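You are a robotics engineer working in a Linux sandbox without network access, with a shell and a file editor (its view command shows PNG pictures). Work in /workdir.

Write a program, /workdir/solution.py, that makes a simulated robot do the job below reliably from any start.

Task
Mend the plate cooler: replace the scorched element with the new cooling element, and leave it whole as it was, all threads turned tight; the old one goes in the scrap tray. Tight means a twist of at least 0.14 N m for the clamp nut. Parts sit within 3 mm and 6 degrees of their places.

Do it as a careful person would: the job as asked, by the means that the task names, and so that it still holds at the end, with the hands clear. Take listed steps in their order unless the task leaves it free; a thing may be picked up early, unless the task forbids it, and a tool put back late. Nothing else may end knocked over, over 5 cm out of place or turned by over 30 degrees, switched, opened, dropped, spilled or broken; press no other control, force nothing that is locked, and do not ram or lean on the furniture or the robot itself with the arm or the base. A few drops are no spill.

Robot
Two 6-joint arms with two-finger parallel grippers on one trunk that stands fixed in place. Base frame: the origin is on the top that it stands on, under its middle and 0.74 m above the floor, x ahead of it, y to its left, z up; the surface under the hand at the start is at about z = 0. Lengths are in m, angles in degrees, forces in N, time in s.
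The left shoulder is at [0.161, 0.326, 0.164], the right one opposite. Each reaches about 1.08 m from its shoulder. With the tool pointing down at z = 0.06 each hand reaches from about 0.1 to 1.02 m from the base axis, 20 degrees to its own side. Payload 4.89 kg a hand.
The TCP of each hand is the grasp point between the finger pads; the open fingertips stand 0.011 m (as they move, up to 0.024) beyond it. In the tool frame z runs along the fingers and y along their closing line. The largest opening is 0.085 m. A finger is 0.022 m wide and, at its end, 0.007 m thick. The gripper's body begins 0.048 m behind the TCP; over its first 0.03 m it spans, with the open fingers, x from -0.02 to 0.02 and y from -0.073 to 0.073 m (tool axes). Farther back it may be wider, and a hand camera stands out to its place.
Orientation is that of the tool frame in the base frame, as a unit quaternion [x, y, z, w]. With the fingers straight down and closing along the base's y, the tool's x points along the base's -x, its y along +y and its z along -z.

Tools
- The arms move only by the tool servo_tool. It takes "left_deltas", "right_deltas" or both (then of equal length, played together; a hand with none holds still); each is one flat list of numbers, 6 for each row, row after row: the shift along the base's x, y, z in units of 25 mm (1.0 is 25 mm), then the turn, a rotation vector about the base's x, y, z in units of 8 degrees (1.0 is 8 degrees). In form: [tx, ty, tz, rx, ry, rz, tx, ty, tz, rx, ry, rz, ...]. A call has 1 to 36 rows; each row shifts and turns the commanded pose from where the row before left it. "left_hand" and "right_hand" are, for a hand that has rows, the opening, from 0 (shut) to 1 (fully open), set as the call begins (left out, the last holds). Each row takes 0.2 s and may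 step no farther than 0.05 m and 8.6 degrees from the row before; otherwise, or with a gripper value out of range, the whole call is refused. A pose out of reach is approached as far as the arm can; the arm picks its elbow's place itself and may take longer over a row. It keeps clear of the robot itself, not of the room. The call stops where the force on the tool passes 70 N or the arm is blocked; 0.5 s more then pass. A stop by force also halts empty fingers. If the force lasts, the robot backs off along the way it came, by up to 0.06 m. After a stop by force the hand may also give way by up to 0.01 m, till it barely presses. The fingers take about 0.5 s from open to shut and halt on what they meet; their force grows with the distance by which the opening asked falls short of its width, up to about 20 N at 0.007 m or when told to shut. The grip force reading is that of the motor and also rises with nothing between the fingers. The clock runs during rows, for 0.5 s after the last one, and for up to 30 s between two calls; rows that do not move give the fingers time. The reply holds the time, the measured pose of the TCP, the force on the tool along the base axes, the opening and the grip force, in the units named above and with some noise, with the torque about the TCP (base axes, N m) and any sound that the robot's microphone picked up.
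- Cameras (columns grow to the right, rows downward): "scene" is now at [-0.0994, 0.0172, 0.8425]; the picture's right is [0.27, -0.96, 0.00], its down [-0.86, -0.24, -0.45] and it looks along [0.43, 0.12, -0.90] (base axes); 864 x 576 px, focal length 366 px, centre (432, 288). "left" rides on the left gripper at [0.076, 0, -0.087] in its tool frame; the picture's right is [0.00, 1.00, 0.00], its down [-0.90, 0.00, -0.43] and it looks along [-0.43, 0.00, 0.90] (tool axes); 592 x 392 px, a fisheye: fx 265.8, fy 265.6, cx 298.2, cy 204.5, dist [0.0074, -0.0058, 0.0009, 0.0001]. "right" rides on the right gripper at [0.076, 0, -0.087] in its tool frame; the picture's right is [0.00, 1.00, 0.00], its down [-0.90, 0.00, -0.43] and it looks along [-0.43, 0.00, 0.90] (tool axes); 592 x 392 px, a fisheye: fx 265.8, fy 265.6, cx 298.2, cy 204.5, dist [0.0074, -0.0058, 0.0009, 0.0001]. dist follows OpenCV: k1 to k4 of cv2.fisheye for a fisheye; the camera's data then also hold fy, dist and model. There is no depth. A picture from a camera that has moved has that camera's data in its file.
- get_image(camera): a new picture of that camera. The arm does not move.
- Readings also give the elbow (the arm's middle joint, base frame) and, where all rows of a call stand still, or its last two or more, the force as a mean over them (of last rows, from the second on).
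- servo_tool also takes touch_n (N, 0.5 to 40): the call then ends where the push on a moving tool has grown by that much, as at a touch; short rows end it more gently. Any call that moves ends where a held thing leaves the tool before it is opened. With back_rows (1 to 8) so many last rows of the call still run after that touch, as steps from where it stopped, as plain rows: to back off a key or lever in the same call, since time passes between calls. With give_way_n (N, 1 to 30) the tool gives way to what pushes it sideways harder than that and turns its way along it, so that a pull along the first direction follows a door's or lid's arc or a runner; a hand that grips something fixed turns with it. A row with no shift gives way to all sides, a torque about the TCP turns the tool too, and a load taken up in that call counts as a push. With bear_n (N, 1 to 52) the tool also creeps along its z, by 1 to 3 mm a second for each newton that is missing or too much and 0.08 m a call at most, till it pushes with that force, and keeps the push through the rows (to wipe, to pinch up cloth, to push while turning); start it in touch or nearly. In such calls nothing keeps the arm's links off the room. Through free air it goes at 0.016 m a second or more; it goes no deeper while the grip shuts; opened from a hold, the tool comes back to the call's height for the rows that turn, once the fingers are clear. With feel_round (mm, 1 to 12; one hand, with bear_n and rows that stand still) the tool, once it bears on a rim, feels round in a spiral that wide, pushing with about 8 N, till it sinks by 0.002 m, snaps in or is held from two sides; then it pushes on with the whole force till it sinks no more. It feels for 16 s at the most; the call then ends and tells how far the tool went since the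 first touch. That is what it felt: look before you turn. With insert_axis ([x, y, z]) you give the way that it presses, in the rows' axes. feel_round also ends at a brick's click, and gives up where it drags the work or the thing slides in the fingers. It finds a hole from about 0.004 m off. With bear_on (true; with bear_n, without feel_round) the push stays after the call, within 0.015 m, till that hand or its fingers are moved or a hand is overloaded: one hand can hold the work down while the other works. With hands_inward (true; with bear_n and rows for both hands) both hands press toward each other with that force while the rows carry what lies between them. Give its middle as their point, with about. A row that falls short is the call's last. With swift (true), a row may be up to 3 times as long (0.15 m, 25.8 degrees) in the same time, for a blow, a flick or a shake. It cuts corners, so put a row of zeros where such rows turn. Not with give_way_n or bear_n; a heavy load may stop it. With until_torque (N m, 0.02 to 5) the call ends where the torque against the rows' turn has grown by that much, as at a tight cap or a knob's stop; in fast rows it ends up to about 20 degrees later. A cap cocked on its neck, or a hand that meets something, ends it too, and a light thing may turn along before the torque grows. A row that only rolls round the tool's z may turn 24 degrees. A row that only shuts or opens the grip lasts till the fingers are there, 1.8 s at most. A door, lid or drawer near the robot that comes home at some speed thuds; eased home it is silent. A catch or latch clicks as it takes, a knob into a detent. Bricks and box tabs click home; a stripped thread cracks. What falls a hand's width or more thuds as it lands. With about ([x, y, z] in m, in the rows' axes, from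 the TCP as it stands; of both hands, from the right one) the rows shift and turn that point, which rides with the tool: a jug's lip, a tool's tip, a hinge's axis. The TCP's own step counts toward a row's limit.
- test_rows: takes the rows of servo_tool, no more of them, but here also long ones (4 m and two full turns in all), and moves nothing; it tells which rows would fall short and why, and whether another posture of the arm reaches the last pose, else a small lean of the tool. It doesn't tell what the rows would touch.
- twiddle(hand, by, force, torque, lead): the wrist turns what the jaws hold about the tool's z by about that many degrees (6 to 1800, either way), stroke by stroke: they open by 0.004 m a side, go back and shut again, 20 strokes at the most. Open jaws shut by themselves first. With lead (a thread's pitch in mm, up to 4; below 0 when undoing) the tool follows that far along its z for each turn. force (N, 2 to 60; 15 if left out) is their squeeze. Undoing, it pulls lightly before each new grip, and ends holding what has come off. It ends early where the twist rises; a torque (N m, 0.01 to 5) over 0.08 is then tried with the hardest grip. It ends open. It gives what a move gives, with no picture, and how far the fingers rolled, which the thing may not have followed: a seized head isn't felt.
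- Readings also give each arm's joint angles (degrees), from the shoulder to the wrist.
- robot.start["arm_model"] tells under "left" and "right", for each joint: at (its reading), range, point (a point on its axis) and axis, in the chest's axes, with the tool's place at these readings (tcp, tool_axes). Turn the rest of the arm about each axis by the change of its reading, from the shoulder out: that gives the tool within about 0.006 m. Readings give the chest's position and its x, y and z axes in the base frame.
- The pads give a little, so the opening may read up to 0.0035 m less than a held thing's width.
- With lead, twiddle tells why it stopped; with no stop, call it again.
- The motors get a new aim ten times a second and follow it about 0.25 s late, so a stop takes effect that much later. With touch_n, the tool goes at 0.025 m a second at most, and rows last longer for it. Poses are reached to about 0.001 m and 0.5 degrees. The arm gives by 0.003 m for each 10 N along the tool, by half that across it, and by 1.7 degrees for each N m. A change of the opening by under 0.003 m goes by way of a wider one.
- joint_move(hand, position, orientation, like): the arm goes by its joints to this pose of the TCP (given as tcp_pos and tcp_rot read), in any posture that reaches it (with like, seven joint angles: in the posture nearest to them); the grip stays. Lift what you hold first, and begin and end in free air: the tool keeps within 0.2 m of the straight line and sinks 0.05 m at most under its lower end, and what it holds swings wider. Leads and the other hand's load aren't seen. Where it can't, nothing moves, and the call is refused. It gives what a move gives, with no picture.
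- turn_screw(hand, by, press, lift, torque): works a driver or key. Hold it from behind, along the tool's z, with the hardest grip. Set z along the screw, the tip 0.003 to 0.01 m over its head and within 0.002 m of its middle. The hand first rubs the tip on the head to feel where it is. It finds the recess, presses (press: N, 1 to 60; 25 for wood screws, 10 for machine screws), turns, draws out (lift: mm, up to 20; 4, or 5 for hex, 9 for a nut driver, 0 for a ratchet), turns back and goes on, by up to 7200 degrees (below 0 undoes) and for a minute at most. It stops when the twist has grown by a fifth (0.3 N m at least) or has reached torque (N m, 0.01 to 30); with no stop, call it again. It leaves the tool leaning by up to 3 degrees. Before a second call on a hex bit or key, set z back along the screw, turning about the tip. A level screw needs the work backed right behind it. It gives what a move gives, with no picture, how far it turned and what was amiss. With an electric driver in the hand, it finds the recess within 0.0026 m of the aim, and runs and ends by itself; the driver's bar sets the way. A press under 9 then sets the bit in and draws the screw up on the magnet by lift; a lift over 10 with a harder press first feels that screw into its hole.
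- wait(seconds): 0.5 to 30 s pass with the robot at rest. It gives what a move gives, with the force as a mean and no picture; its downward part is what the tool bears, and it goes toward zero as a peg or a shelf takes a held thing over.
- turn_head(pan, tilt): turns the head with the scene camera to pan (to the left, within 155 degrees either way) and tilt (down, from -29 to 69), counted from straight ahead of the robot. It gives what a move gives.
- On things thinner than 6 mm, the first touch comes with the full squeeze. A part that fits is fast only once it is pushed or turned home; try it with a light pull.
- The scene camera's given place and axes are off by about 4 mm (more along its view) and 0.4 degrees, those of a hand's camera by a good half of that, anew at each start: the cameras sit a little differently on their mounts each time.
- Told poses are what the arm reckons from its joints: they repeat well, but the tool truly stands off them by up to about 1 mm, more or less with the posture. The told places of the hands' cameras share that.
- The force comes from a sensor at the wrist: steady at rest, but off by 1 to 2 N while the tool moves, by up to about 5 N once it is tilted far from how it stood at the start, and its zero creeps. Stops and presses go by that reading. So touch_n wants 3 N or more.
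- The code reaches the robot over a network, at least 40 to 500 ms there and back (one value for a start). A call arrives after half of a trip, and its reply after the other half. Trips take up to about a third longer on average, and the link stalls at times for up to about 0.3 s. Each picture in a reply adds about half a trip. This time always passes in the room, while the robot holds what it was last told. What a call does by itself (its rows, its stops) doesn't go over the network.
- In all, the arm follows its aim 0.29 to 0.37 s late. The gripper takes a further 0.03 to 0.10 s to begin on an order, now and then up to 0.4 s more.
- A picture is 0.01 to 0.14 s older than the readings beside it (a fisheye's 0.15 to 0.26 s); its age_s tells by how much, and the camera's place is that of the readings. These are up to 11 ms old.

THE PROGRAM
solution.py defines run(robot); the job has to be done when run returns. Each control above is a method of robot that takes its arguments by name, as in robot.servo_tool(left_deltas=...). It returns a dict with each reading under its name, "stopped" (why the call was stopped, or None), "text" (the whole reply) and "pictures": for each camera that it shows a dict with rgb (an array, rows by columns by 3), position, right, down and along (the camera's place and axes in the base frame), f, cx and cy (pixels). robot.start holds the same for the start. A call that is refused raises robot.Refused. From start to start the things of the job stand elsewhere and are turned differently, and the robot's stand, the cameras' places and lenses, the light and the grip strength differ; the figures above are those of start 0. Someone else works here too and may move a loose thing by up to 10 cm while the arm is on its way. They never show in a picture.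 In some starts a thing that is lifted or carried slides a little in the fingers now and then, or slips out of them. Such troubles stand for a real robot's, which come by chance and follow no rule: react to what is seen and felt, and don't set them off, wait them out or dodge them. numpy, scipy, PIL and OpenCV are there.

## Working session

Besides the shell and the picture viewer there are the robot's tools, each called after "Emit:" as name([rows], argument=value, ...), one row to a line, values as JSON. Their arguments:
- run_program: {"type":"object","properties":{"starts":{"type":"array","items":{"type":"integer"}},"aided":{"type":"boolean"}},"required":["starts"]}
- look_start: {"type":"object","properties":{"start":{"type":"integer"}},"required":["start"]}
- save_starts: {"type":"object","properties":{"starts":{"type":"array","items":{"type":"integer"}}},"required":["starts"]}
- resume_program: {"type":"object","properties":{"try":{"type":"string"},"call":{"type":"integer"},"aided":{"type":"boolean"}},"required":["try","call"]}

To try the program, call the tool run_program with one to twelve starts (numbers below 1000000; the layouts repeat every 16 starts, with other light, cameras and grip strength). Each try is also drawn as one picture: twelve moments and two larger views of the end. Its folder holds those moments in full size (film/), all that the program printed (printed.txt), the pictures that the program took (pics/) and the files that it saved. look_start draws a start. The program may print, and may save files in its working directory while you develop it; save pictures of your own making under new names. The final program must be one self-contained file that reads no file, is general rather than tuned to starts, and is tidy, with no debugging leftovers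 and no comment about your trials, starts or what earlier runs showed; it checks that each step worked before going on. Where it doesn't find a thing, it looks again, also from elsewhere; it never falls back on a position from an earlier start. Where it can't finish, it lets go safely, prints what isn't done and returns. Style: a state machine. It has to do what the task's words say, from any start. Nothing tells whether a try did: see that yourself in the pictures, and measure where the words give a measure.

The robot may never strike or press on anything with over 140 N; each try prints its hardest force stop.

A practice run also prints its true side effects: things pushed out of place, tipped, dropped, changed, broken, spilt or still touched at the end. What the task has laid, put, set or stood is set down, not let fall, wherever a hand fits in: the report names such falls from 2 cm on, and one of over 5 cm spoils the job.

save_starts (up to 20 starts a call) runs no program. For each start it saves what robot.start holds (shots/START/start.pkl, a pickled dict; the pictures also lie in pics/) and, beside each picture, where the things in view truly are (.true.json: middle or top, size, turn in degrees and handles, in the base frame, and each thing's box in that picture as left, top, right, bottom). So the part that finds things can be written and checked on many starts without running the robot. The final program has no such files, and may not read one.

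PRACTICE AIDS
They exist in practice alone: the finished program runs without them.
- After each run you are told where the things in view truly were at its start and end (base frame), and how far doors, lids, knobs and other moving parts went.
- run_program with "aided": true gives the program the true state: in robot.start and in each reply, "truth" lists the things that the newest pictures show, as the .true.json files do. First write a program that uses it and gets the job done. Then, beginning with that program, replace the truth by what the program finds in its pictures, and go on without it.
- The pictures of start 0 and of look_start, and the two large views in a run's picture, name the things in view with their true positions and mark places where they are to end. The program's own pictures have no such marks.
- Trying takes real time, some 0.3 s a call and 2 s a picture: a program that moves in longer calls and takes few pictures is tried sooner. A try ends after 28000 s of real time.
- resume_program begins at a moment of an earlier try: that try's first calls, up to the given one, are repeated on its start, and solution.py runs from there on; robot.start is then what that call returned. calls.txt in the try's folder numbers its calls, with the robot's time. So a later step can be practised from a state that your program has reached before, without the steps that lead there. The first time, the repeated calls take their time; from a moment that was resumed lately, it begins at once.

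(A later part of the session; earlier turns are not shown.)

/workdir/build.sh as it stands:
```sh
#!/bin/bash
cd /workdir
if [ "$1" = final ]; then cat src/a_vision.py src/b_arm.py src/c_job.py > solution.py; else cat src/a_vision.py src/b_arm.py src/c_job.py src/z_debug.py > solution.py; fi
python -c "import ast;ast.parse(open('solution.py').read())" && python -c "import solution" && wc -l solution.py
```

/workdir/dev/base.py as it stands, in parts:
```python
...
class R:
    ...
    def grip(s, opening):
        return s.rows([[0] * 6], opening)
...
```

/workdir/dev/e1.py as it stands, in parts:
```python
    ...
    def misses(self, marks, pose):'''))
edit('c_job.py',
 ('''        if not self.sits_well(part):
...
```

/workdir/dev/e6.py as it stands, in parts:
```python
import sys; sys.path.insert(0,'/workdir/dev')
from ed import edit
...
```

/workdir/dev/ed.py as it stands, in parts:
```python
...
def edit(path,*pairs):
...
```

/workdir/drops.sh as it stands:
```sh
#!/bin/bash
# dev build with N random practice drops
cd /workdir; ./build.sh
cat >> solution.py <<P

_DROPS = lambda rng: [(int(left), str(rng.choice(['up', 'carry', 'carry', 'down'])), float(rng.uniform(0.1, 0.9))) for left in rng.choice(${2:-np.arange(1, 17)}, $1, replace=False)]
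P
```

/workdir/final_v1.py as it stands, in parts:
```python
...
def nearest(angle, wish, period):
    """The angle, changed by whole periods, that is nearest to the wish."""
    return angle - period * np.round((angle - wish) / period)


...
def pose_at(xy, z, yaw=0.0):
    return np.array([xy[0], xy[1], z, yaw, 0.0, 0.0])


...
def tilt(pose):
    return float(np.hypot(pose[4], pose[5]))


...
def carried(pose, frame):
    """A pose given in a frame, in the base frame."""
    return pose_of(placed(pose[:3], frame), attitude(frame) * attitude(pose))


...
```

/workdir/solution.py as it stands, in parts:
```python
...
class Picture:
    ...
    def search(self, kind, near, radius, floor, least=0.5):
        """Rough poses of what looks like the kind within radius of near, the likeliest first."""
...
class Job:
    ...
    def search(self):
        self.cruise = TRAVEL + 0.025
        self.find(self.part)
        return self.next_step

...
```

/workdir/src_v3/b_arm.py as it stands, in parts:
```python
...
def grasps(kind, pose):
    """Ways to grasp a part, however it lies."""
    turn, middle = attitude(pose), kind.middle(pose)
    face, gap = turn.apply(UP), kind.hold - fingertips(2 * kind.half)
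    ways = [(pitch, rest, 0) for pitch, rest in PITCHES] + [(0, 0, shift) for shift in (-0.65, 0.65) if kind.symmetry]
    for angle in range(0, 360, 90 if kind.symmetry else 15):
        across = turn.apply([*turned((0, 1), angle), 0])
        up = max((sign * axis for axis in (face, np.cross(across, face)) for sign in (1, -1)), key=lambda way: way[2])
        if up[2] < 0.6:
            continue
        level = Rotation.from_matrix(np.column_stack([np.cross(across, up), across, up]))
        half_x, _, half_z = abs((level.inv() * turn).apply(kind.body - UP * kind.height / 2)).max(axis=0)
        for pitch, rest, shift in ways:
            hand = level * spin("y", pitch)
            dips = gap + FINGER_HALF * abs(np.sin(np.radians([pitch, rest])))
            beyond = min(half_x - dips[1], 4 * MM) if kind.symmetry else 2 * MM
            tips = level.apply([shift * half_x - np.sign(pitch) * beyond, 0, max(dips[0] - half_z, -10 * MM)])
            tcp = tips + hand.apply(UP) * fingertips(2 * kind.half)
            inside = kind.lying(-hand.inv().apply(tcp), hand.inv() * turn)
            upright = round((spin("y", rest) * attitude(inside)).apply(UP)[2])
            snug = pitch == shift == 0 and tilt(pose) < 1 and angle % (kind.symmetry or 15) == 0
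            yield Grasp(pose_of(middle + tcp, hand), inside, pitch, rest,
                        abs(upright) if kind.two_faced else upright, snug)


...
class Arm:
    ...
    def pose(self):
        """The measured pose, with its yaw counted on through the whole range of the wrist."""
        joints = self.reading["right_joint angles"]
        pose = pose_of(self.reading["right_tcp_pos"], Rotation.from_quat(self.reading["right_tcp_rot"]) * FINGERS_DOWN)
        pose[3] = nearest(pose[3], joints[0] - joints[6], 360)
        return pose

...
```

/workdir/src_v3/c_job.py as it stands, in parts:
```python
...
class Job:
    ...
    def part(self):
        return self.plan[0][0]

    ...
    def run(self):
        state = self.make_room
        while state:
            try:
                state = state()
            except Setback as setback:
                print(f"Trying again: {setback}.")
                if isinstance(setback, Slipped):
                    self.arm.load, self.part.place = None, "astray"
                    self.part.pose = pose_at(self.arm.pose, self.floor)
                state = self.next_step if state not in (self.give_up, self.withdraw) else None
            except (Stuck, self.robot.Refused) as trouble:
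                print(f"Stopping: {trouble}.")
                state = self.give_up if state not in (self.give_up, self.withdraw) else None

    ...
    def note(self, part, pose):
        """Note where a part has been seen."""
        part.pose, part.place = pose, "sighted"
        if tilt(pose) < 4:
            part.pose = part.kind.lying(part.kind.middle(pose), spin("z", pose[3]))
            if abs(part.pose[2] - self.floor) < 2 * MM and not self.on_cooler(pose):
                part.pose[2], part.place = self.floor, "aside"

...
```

```bash
cd /workdir && cp final_v1.py solution.py && cat > dev/mon.py <<'P'
import glob,json,re,sys,numpy as np,cv2
run,a,b=sys.argv[1],int(sys.argv[2]),int(sys.argv[3])
cols=int(sys.argv[4]) if len(sys.argv)>4 else 5
fs=sorted(glob.glob(f'/workdir/runs/{run}/pics/*_right.png'))
ims=[]
for f in fs:
    n=int(re.search(r'(\d+)_right',f).group(1))
    if not a<=n<=b: continue
    j=json.load(open(f[:-4]+'.json')); p=np.round(np.array(j['position'])*1000).astype(int)
    yaw=np.degrees(np.arctan2(j['right'][1],j['right'][0]))-90
    im=cv2.imread(f)[20:290,165:435].copy()
    cv2.putText(im,f'{n} {p.tolist()} {yaw:.0f}',(2,14),0,.45,(0,255,255),1); ims.append(im)
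while len(ims)%cols: ims.append(ims[0]*0)
cv2.imwrite('/workdir/v/m.png',np.vstack([np.hstack(ims[i:i+cols]) for i in range(0,len(ims),cols)]))
P
python dev/mon.py 022_start220 565 720; awk '$1>=535' runs/022_start220/calls.txt | awk '{printf "%s:%s:%s ", $1,$2,substr($4,1,2)}'
```

```text
535:954.0:se 536:955.1:se 537:955.4:ge 538:957.3:se 539:958.4:se 540:962.1:se 541:963.8:se 542:964.9:se 543:969.0:se 544:970.1:se 545:971.5:se 546:973.0:se 547:992.3:tw 548:1019.4:tw 549:1046.8:tw 550:1074.8:tw 551:1076.5:se 552:1078.2:se 553:1079.4:se 554:1079.6:ge 555:1081.4:se 556:1082.5:se 557:1082.8:ge 558:1084.5:se 559:1085.7:se 560:1085.9:ge 561:1087.5:se 562:1088.6:se 563:1088.8:ge 564:1092.4:se 565:1093.7:se 566:1094.8:se 567:1095.0:ge 568:1096.5:se 569:1100.1:se 570:1101.4:se 571:1103.1:se 572:1104.4:se 573:1108.1:se 574:1109.8:se 575:1110.9:se 576:1115.4:se 577:1116.7:se 578:1120.4:se 579:1122.1:se 580:1123.2:se 581:1127.3:se 582:1128.6:se 583:1132.3:se 584:1134.0:se 585:1135.2:se 586:1139.4:se 587:1141.2:se 588:1144.9:se 589:1146.5:se 590:1147.7:se 591:1151.9:se 592:1153.2:se 593:1156.8:se 594:1158.5:se 595:1159.6:se 596:1163.7:se 597:1165.0:se 598:1168.7:se 599:1170.6:se 600:1172.2:se 601:1173.9:se 602:1175.1:se 603:1175.3:ge 604:1178.1:se 605:1179.2:se 606:1180.5:se 607:1181.6:se 608:1181.9:ge 609:1183.7:se 610:1184.8:se 611:1189.1:se 612:1190.7:se 613:1191.8:se 614:1195.9:se 615:1197.0:se 616:1198.3:se 617:1202.8:se 618:1206.9:se 619:1208.0:se 620:1209.3:se 621:1214.5:se 622:1218.6:se 623:1220.6:se 624:1221.9:se 625:1226.0:se 626:1230.1:se 627:1231.2:se 628:1232.5:se 629:1237.3:se 630:1241.4:se 631:1242.5:se 632:1243.8:se 633:1248.7:se 634:1252.8:se 635:1253.9:se 636:1255.2:se 637:1257.2:se 638:1273.3:tw 639:1275.0:se 640:1276.9:se 641:1278.2:se 642:1279.7:se 643:1281.2:se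 644:1282.9:se 645:1284.3:se 646:1285.4:se 647:1285.6:ge 648:1287.4:se 649:1288.5:se 650:1290.2:se 651:1303.1:tw 652:1304.5:se 653:1306.0:se 654:1307.1:se 655:1308.7:se 656:1321.9:tw 657:1323.2:se 658:1325.9:se 659:1327.0:se 660:1327.2:ge 661:1328.5:se 662:1329.6:se 663:1329.8:ge 664:1332.0:se 
```

View /workdir/v/m.png

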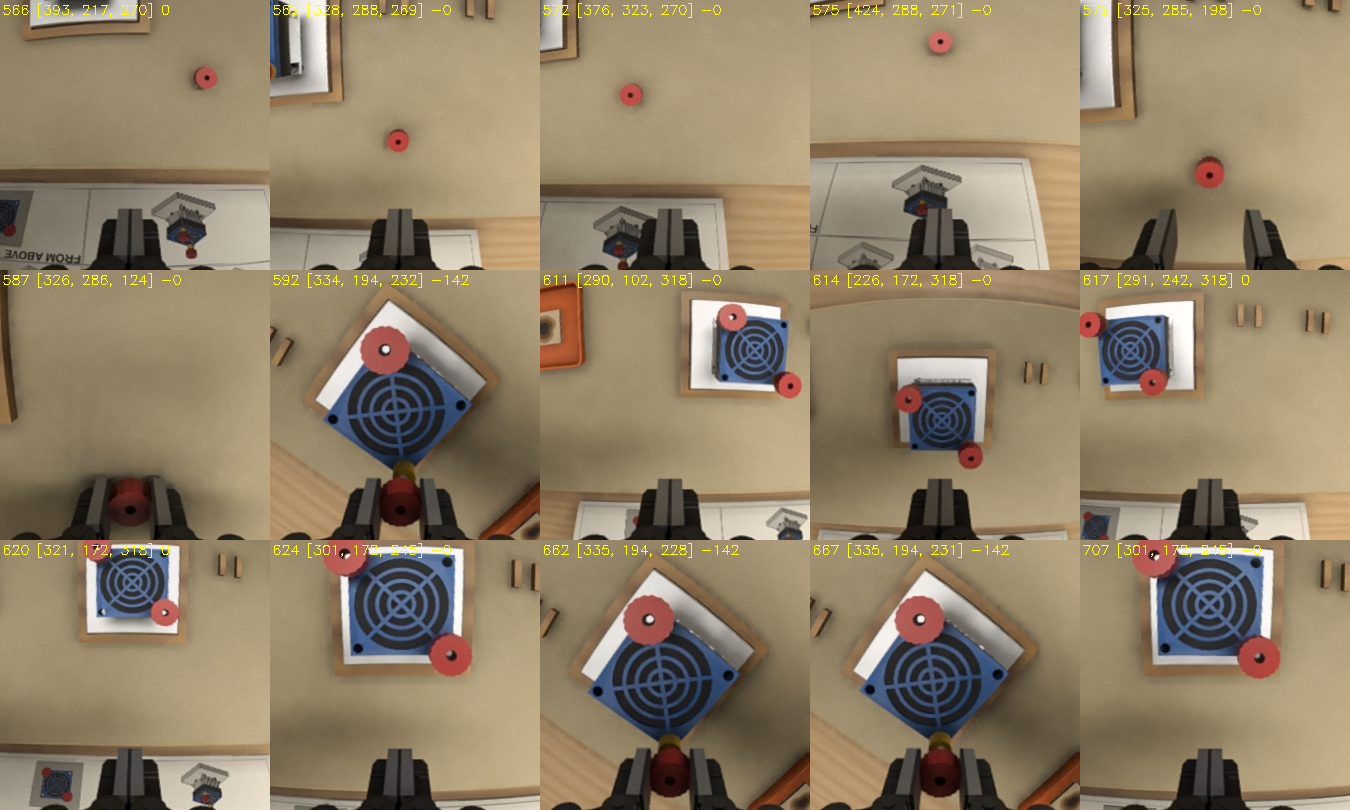

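```bash
cd /workdir && cat > solution.py <<'P'
def run(robot):
    print(robot.start["text"][:900])
P
python dev/mon.py 022_start218 325 440
```

```text
(no output)
```

Emit:
resume_program(try="022_start220", call=546)

```text
start 220: the program ran to its end; ended at 973 s after 0 calls; force stops 0; side effects: pc nut1 is still touched; picture: runs/024_start220/film.png
truly, at the start (base frame, m): cooling element middle [0.265, 0.36, 0.022], turned -90.0 degrees; heat sink middle [0.3, 0.17, 0.053], turned -90.0 degrees; square fan middle [0.3, 0.17, 0.075], turned -90.0 degrees; filter guard middle [0.3, 0.17, 0.09], turned -90.0 degrees; stud collar middle [0.325, 0.195, 0.1], turned -90.0 degrees; stud collar middle [0.275, 0.145, 0.1], turned -90.0 degrees; clamp nut middle [0.325, 0.195, 0.113], turned -90.0 degrees; clamp nut middle [0.275, 0.145, 0.113], turned -90.0 degrees; scrap tray top [0.27, -0.05, 0.015], turned 90.0 degrees; scrap tray middle [0.27, -0.05, 0.02], turned -90.0 degrees; grey work sock middle [0.391, 0.701, 0.003], its own corners (two of the hem, then the upper outer ends) [[0.575, 0.649, 0.006], [0.391, 0.79, 0.001], [0.189, 0.693, 0.002], [0.227, 0.622, 0.005]], the middle of its top edge [0.413, 0.689, 0.002], 100% lying open; cold plate middle [0.3, 0.17, 0.062], turned -90.0 degrees; cooler leaflet middle [0.615, 0.17, 0.133], turned -90.0 degrees; beige project board middle [0.34, 0.17, 0.01], turned -90.0 degrees
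truly, at the end (base frame, m): cooling element middle [0.301, 0.171, 0.04], turned -90.0 degrees; heat sink middle [0.301, 0.172, 0.054], turned -90.0 degrees; square fan middle [0.301, 0.172, 0.076], turned -90.0 degrees; filter guard middle [0.301, 0.172, 0.09], turned -90.0 degrees; stud collar middle [0.326, 0.196, 0.1], turned -63.0 degrees; stud collar middle [0.275, 0.147, 0.101], turned -37.0 degrees; clamp nut middle [0.325, 0.196, 0.113], turned -94.0 degrees; clamp nut middle [0.275, 0.146, 0.117], turned -41.0 degrees; scorched element middle [0.27, -0.048, 0.017], turned -90.0 degrees; scrap tray top [0.27, -0.05, 0.015], turned 90.0 degrees; cold plate middle [0.3, 0.171, 0.062], turned -90.0 degrees; beige project board middle [0.34, 0.171, 0.01], turned -90.0 degrees; scrap tray middle [0.27, -0.05, 0.02], turned -90.0 degrees; cooler leaflet middle [0.615, 0.17, 0.133], turned -90.0 degrees
clock: 973.0
left_tcp_pos: [-0.237, 0.7174, 0.3808]
left_tcp_rot: [0.875, -0.483, -0.002, 0.001]
left_wrist_force: [0.6, 0.0, 0.0]
left_wrist_torque: [-0.02, 0.12, 0.03]
left_opening: 0.0852
left_gripper_force: 0.1
left_joint angles: [-153.5, -12.5, 0.0, 96.1, 83.9, 90.0, -31.3]
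left_elbow: [0.146, 0.3848, 0.5791]
right_tcp_pos: [0.2756, 0.1462, 0.1336]
right_tcp_rot: [0.993, -0.114, 0.0, 0.0]
right_wrist_force: [-0.4, 1.1, -1.1]
right_wrist_torque: [-0.19, -0.11, 0.01]
right_opening: 0.0199
right_gripper_force: 7.5
right_joint angles: [56.4, 20.2, 0.0, 98.4, 118.6, 90.0, -110.5]
right_elbow: [0.135, -0.2941, 0.563]
right joints allow a turn about the tool's z of: [280.0, -60.0]
chest position: [-0.0, 0.0, 0.1641]
chest axes: [[1.0, 0.0, 0.0], [0.0, 1.0, 0.0], [0.0, 0.0, 1.0]]
head pan, tilt: [20.1, 65.1]
stopped in row 4 (right hand): the torque grew by the amount asked; the commanded p
```

View /workdir/v/m.png

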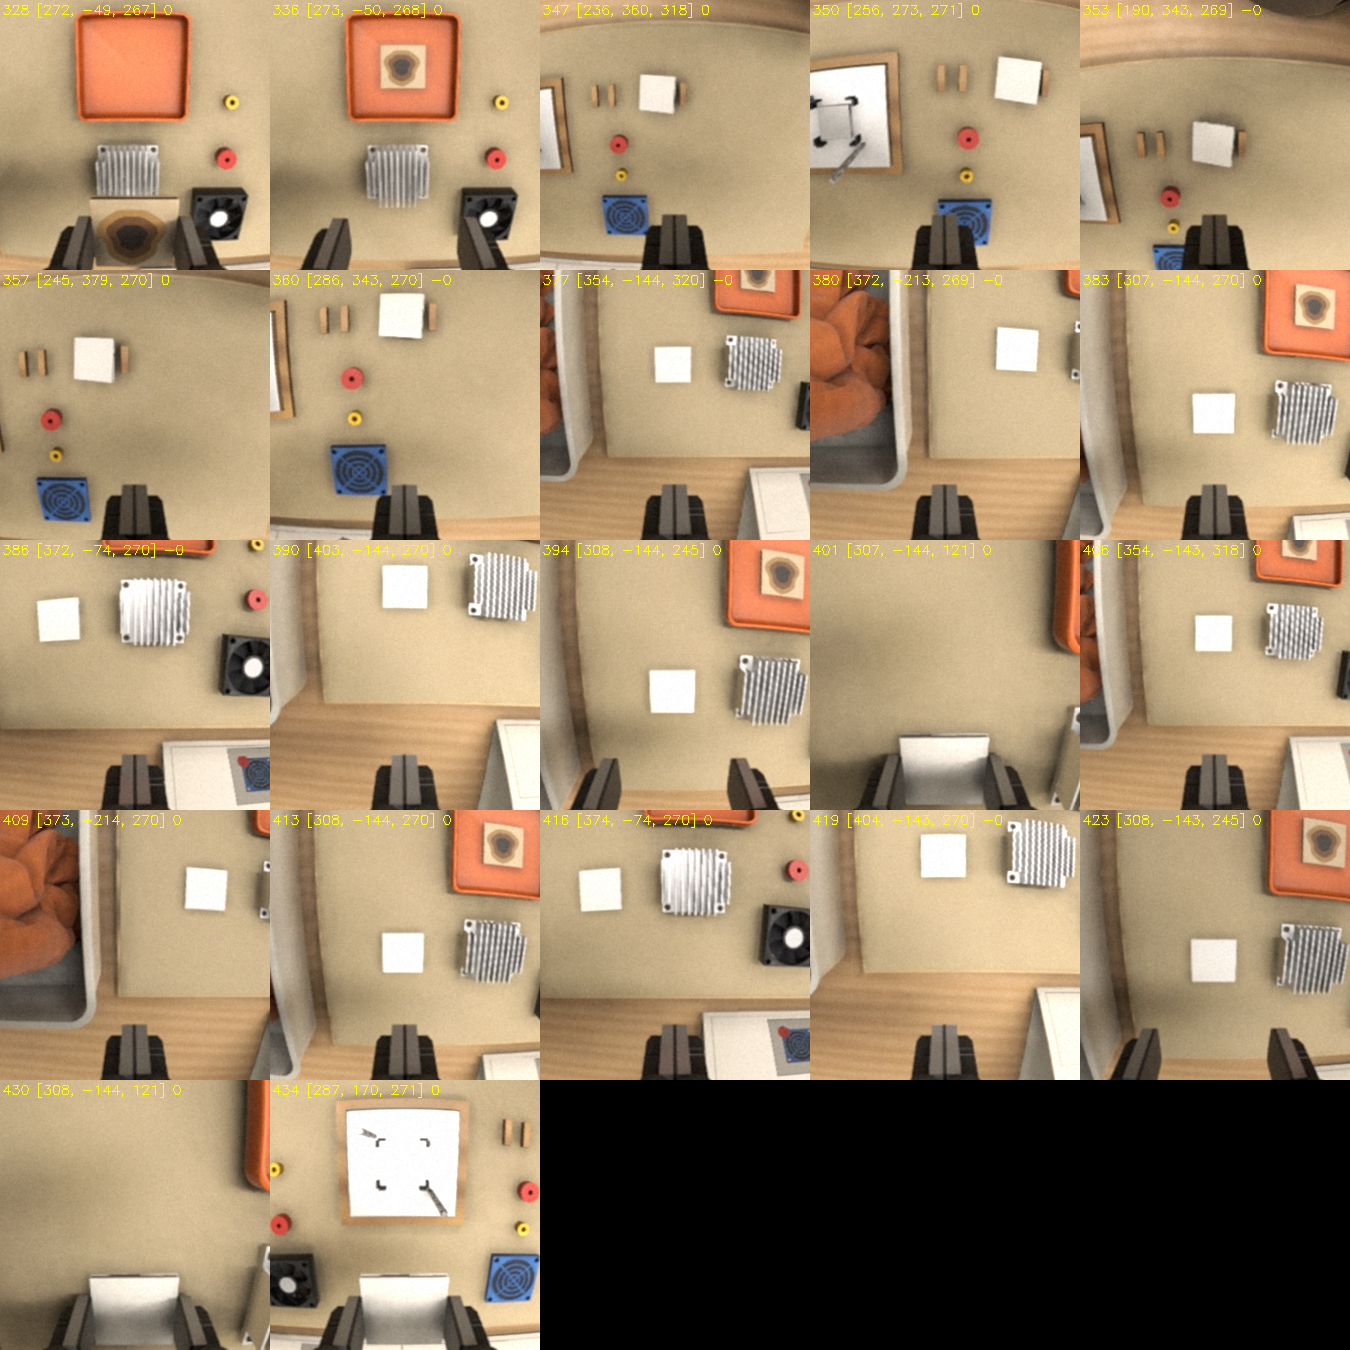

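```bash
cd /workdir && cp final_v1.py solution.py && sed -n 278,296p src/c_job.py && python - <<'P'
import sys
sys.path.insert(0,'/workdir/dev'); from ed import edit
edit('c_job.py',
('''                    self.part.pose = pose_at(self.arm.pose, self.floor)
''','''                    self.part.pose = pose_at(self.arm.pose, self.floor, carried(self.grip.inside, self.arm.pose)[3])
'''),
('''        """Note where a part has been seen."""
        part.pose, part.place = pose, "sighted"
''','''        """Note where a part has been seen. Of the yaws that look alike, it gets the one nearest to its last."""
        if part.kind.symmetry:
            pose[3] = nearest(pose[3], (self.cooler if part.pose is None else part.pose)[3], part.kind.symmetry)
        part.pose, part.place = pose, "sighted"
'''))
edit('b_arm.py',
('''tilt(pose) < 1 and angle % (kind.symmetry or 15) == 0''','''tilt(pose) < 1 and (angle == 0 or not kind.symmetry)'''))
P
diff src src_v3; cat dev/t8.py | head -40
```

```text
        hindrance = self.board.depths(heights, placed(hand_points(kind), hand)).sum() / MM
        hindrance += tilt(hand) / 10 + abs(hand[3] - self.cooler[3]) / 200
        return hindrance if self.arm.reaches(hand) else np.inf

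    def best_grasp(self, kind, pose, heights):
        """The least hindered way to grasp a part, and that hindrance."""
        def cost(grasp):
            repeats = sum(np.all(abs(grasp.hand - hand) < [0.01] * 3 + [20, 12, 12]) for hand in self.failed)
            detours = (not grasp.snug) + 3 * (1 - grasp.upright) + 6 * repeats
            return self.hindrance(kind, grasp.hand, heights) + 10 * detours

        return min(((grasp, cost(grasp)) for grasp in grasps(kind, pose)), key=lambda entry: entry[1])

    def bare_spot(self, kind, heights):
        """A place on the bare board with room for the held part and, as far as can be had, for the hand."""
        offset = self.board.places - self.cooler[:2]
        handy = (abs(offset[..., 1]) > 0.125) & (offset[..., 0] < 0.145)
        handy &= np.linalg.norm(self.board.places - self.arm.axis, axis=-1) < REACH - 0.04
        wish = (0.14, -0.25) if self.grip.rest != self.grip.pitch or self.grip.upright < 1 else (0, 0)
diff src/b_arm.py src_v3/b_arm.py
80c80
<             snug = pitch == shift == 0 and tilt(pose) < 1 and (angle == 0 or not kind.symmetry)
---
>             snug = pitch == shift == 0 and tilt(pose) < 1 and angle % (kind.symmetry or 15) == 0
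diff src/c_job.py src_v3/c_job.py
99c99
<                     self.part.pose = pose_at(self.arm.pose, self.floor, carried(self.grip.inside, self.arm.pose)[3])
---
>                     self.part.pose = pose_at(self.arm.pose, self.floor)
239,241c239
<         """Note where a part has been seen. Of the yaws that look alike, it gets the one nearest to its last."""
<         if part.kind.symmetry:
<             pose[3] = nearest(pose[3], (self.cooler if part.pose is None else part.pose)[3], part.kind.symmetry)
---
>         """Note where a part has been seen."""
from t3 import *
import os,re
for run in sorted(os.listdir('/workdir/runs')):
    if run[:3] not in ('017','018'): continue
    for l in open(f'/workdir/runs/{run}/trace.txt'):
        if l.startswith('STATE pick_up'):
            call=int(re.search(r'call=(\d+)',l)[1])
            d=pickle.load(open(f'/workdir/runs/{run}/states.pkl','rb'))[call]; d.pop('G',None)
            j=Job(R); S._thaw(j,d); p=j.part
            if p.place=='aside' and apart(p.pose,j.cooler)>0.12: continue
            g,c=j.best_grasp(p.kind,p.pose,j.heights(p))
            print(run,call,p.kind.name,(g.hand*S._K).round().astype(int),g.pitch,g.rest,round(c),flush=True)
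```

```bash
cd /workdir && ./drops.sh 3 "[5,6,7,8,9,10,11,12]" && awk 'length>120' src/[abc]*.py | wc -l
```

```text
1686 solution.py
0
```

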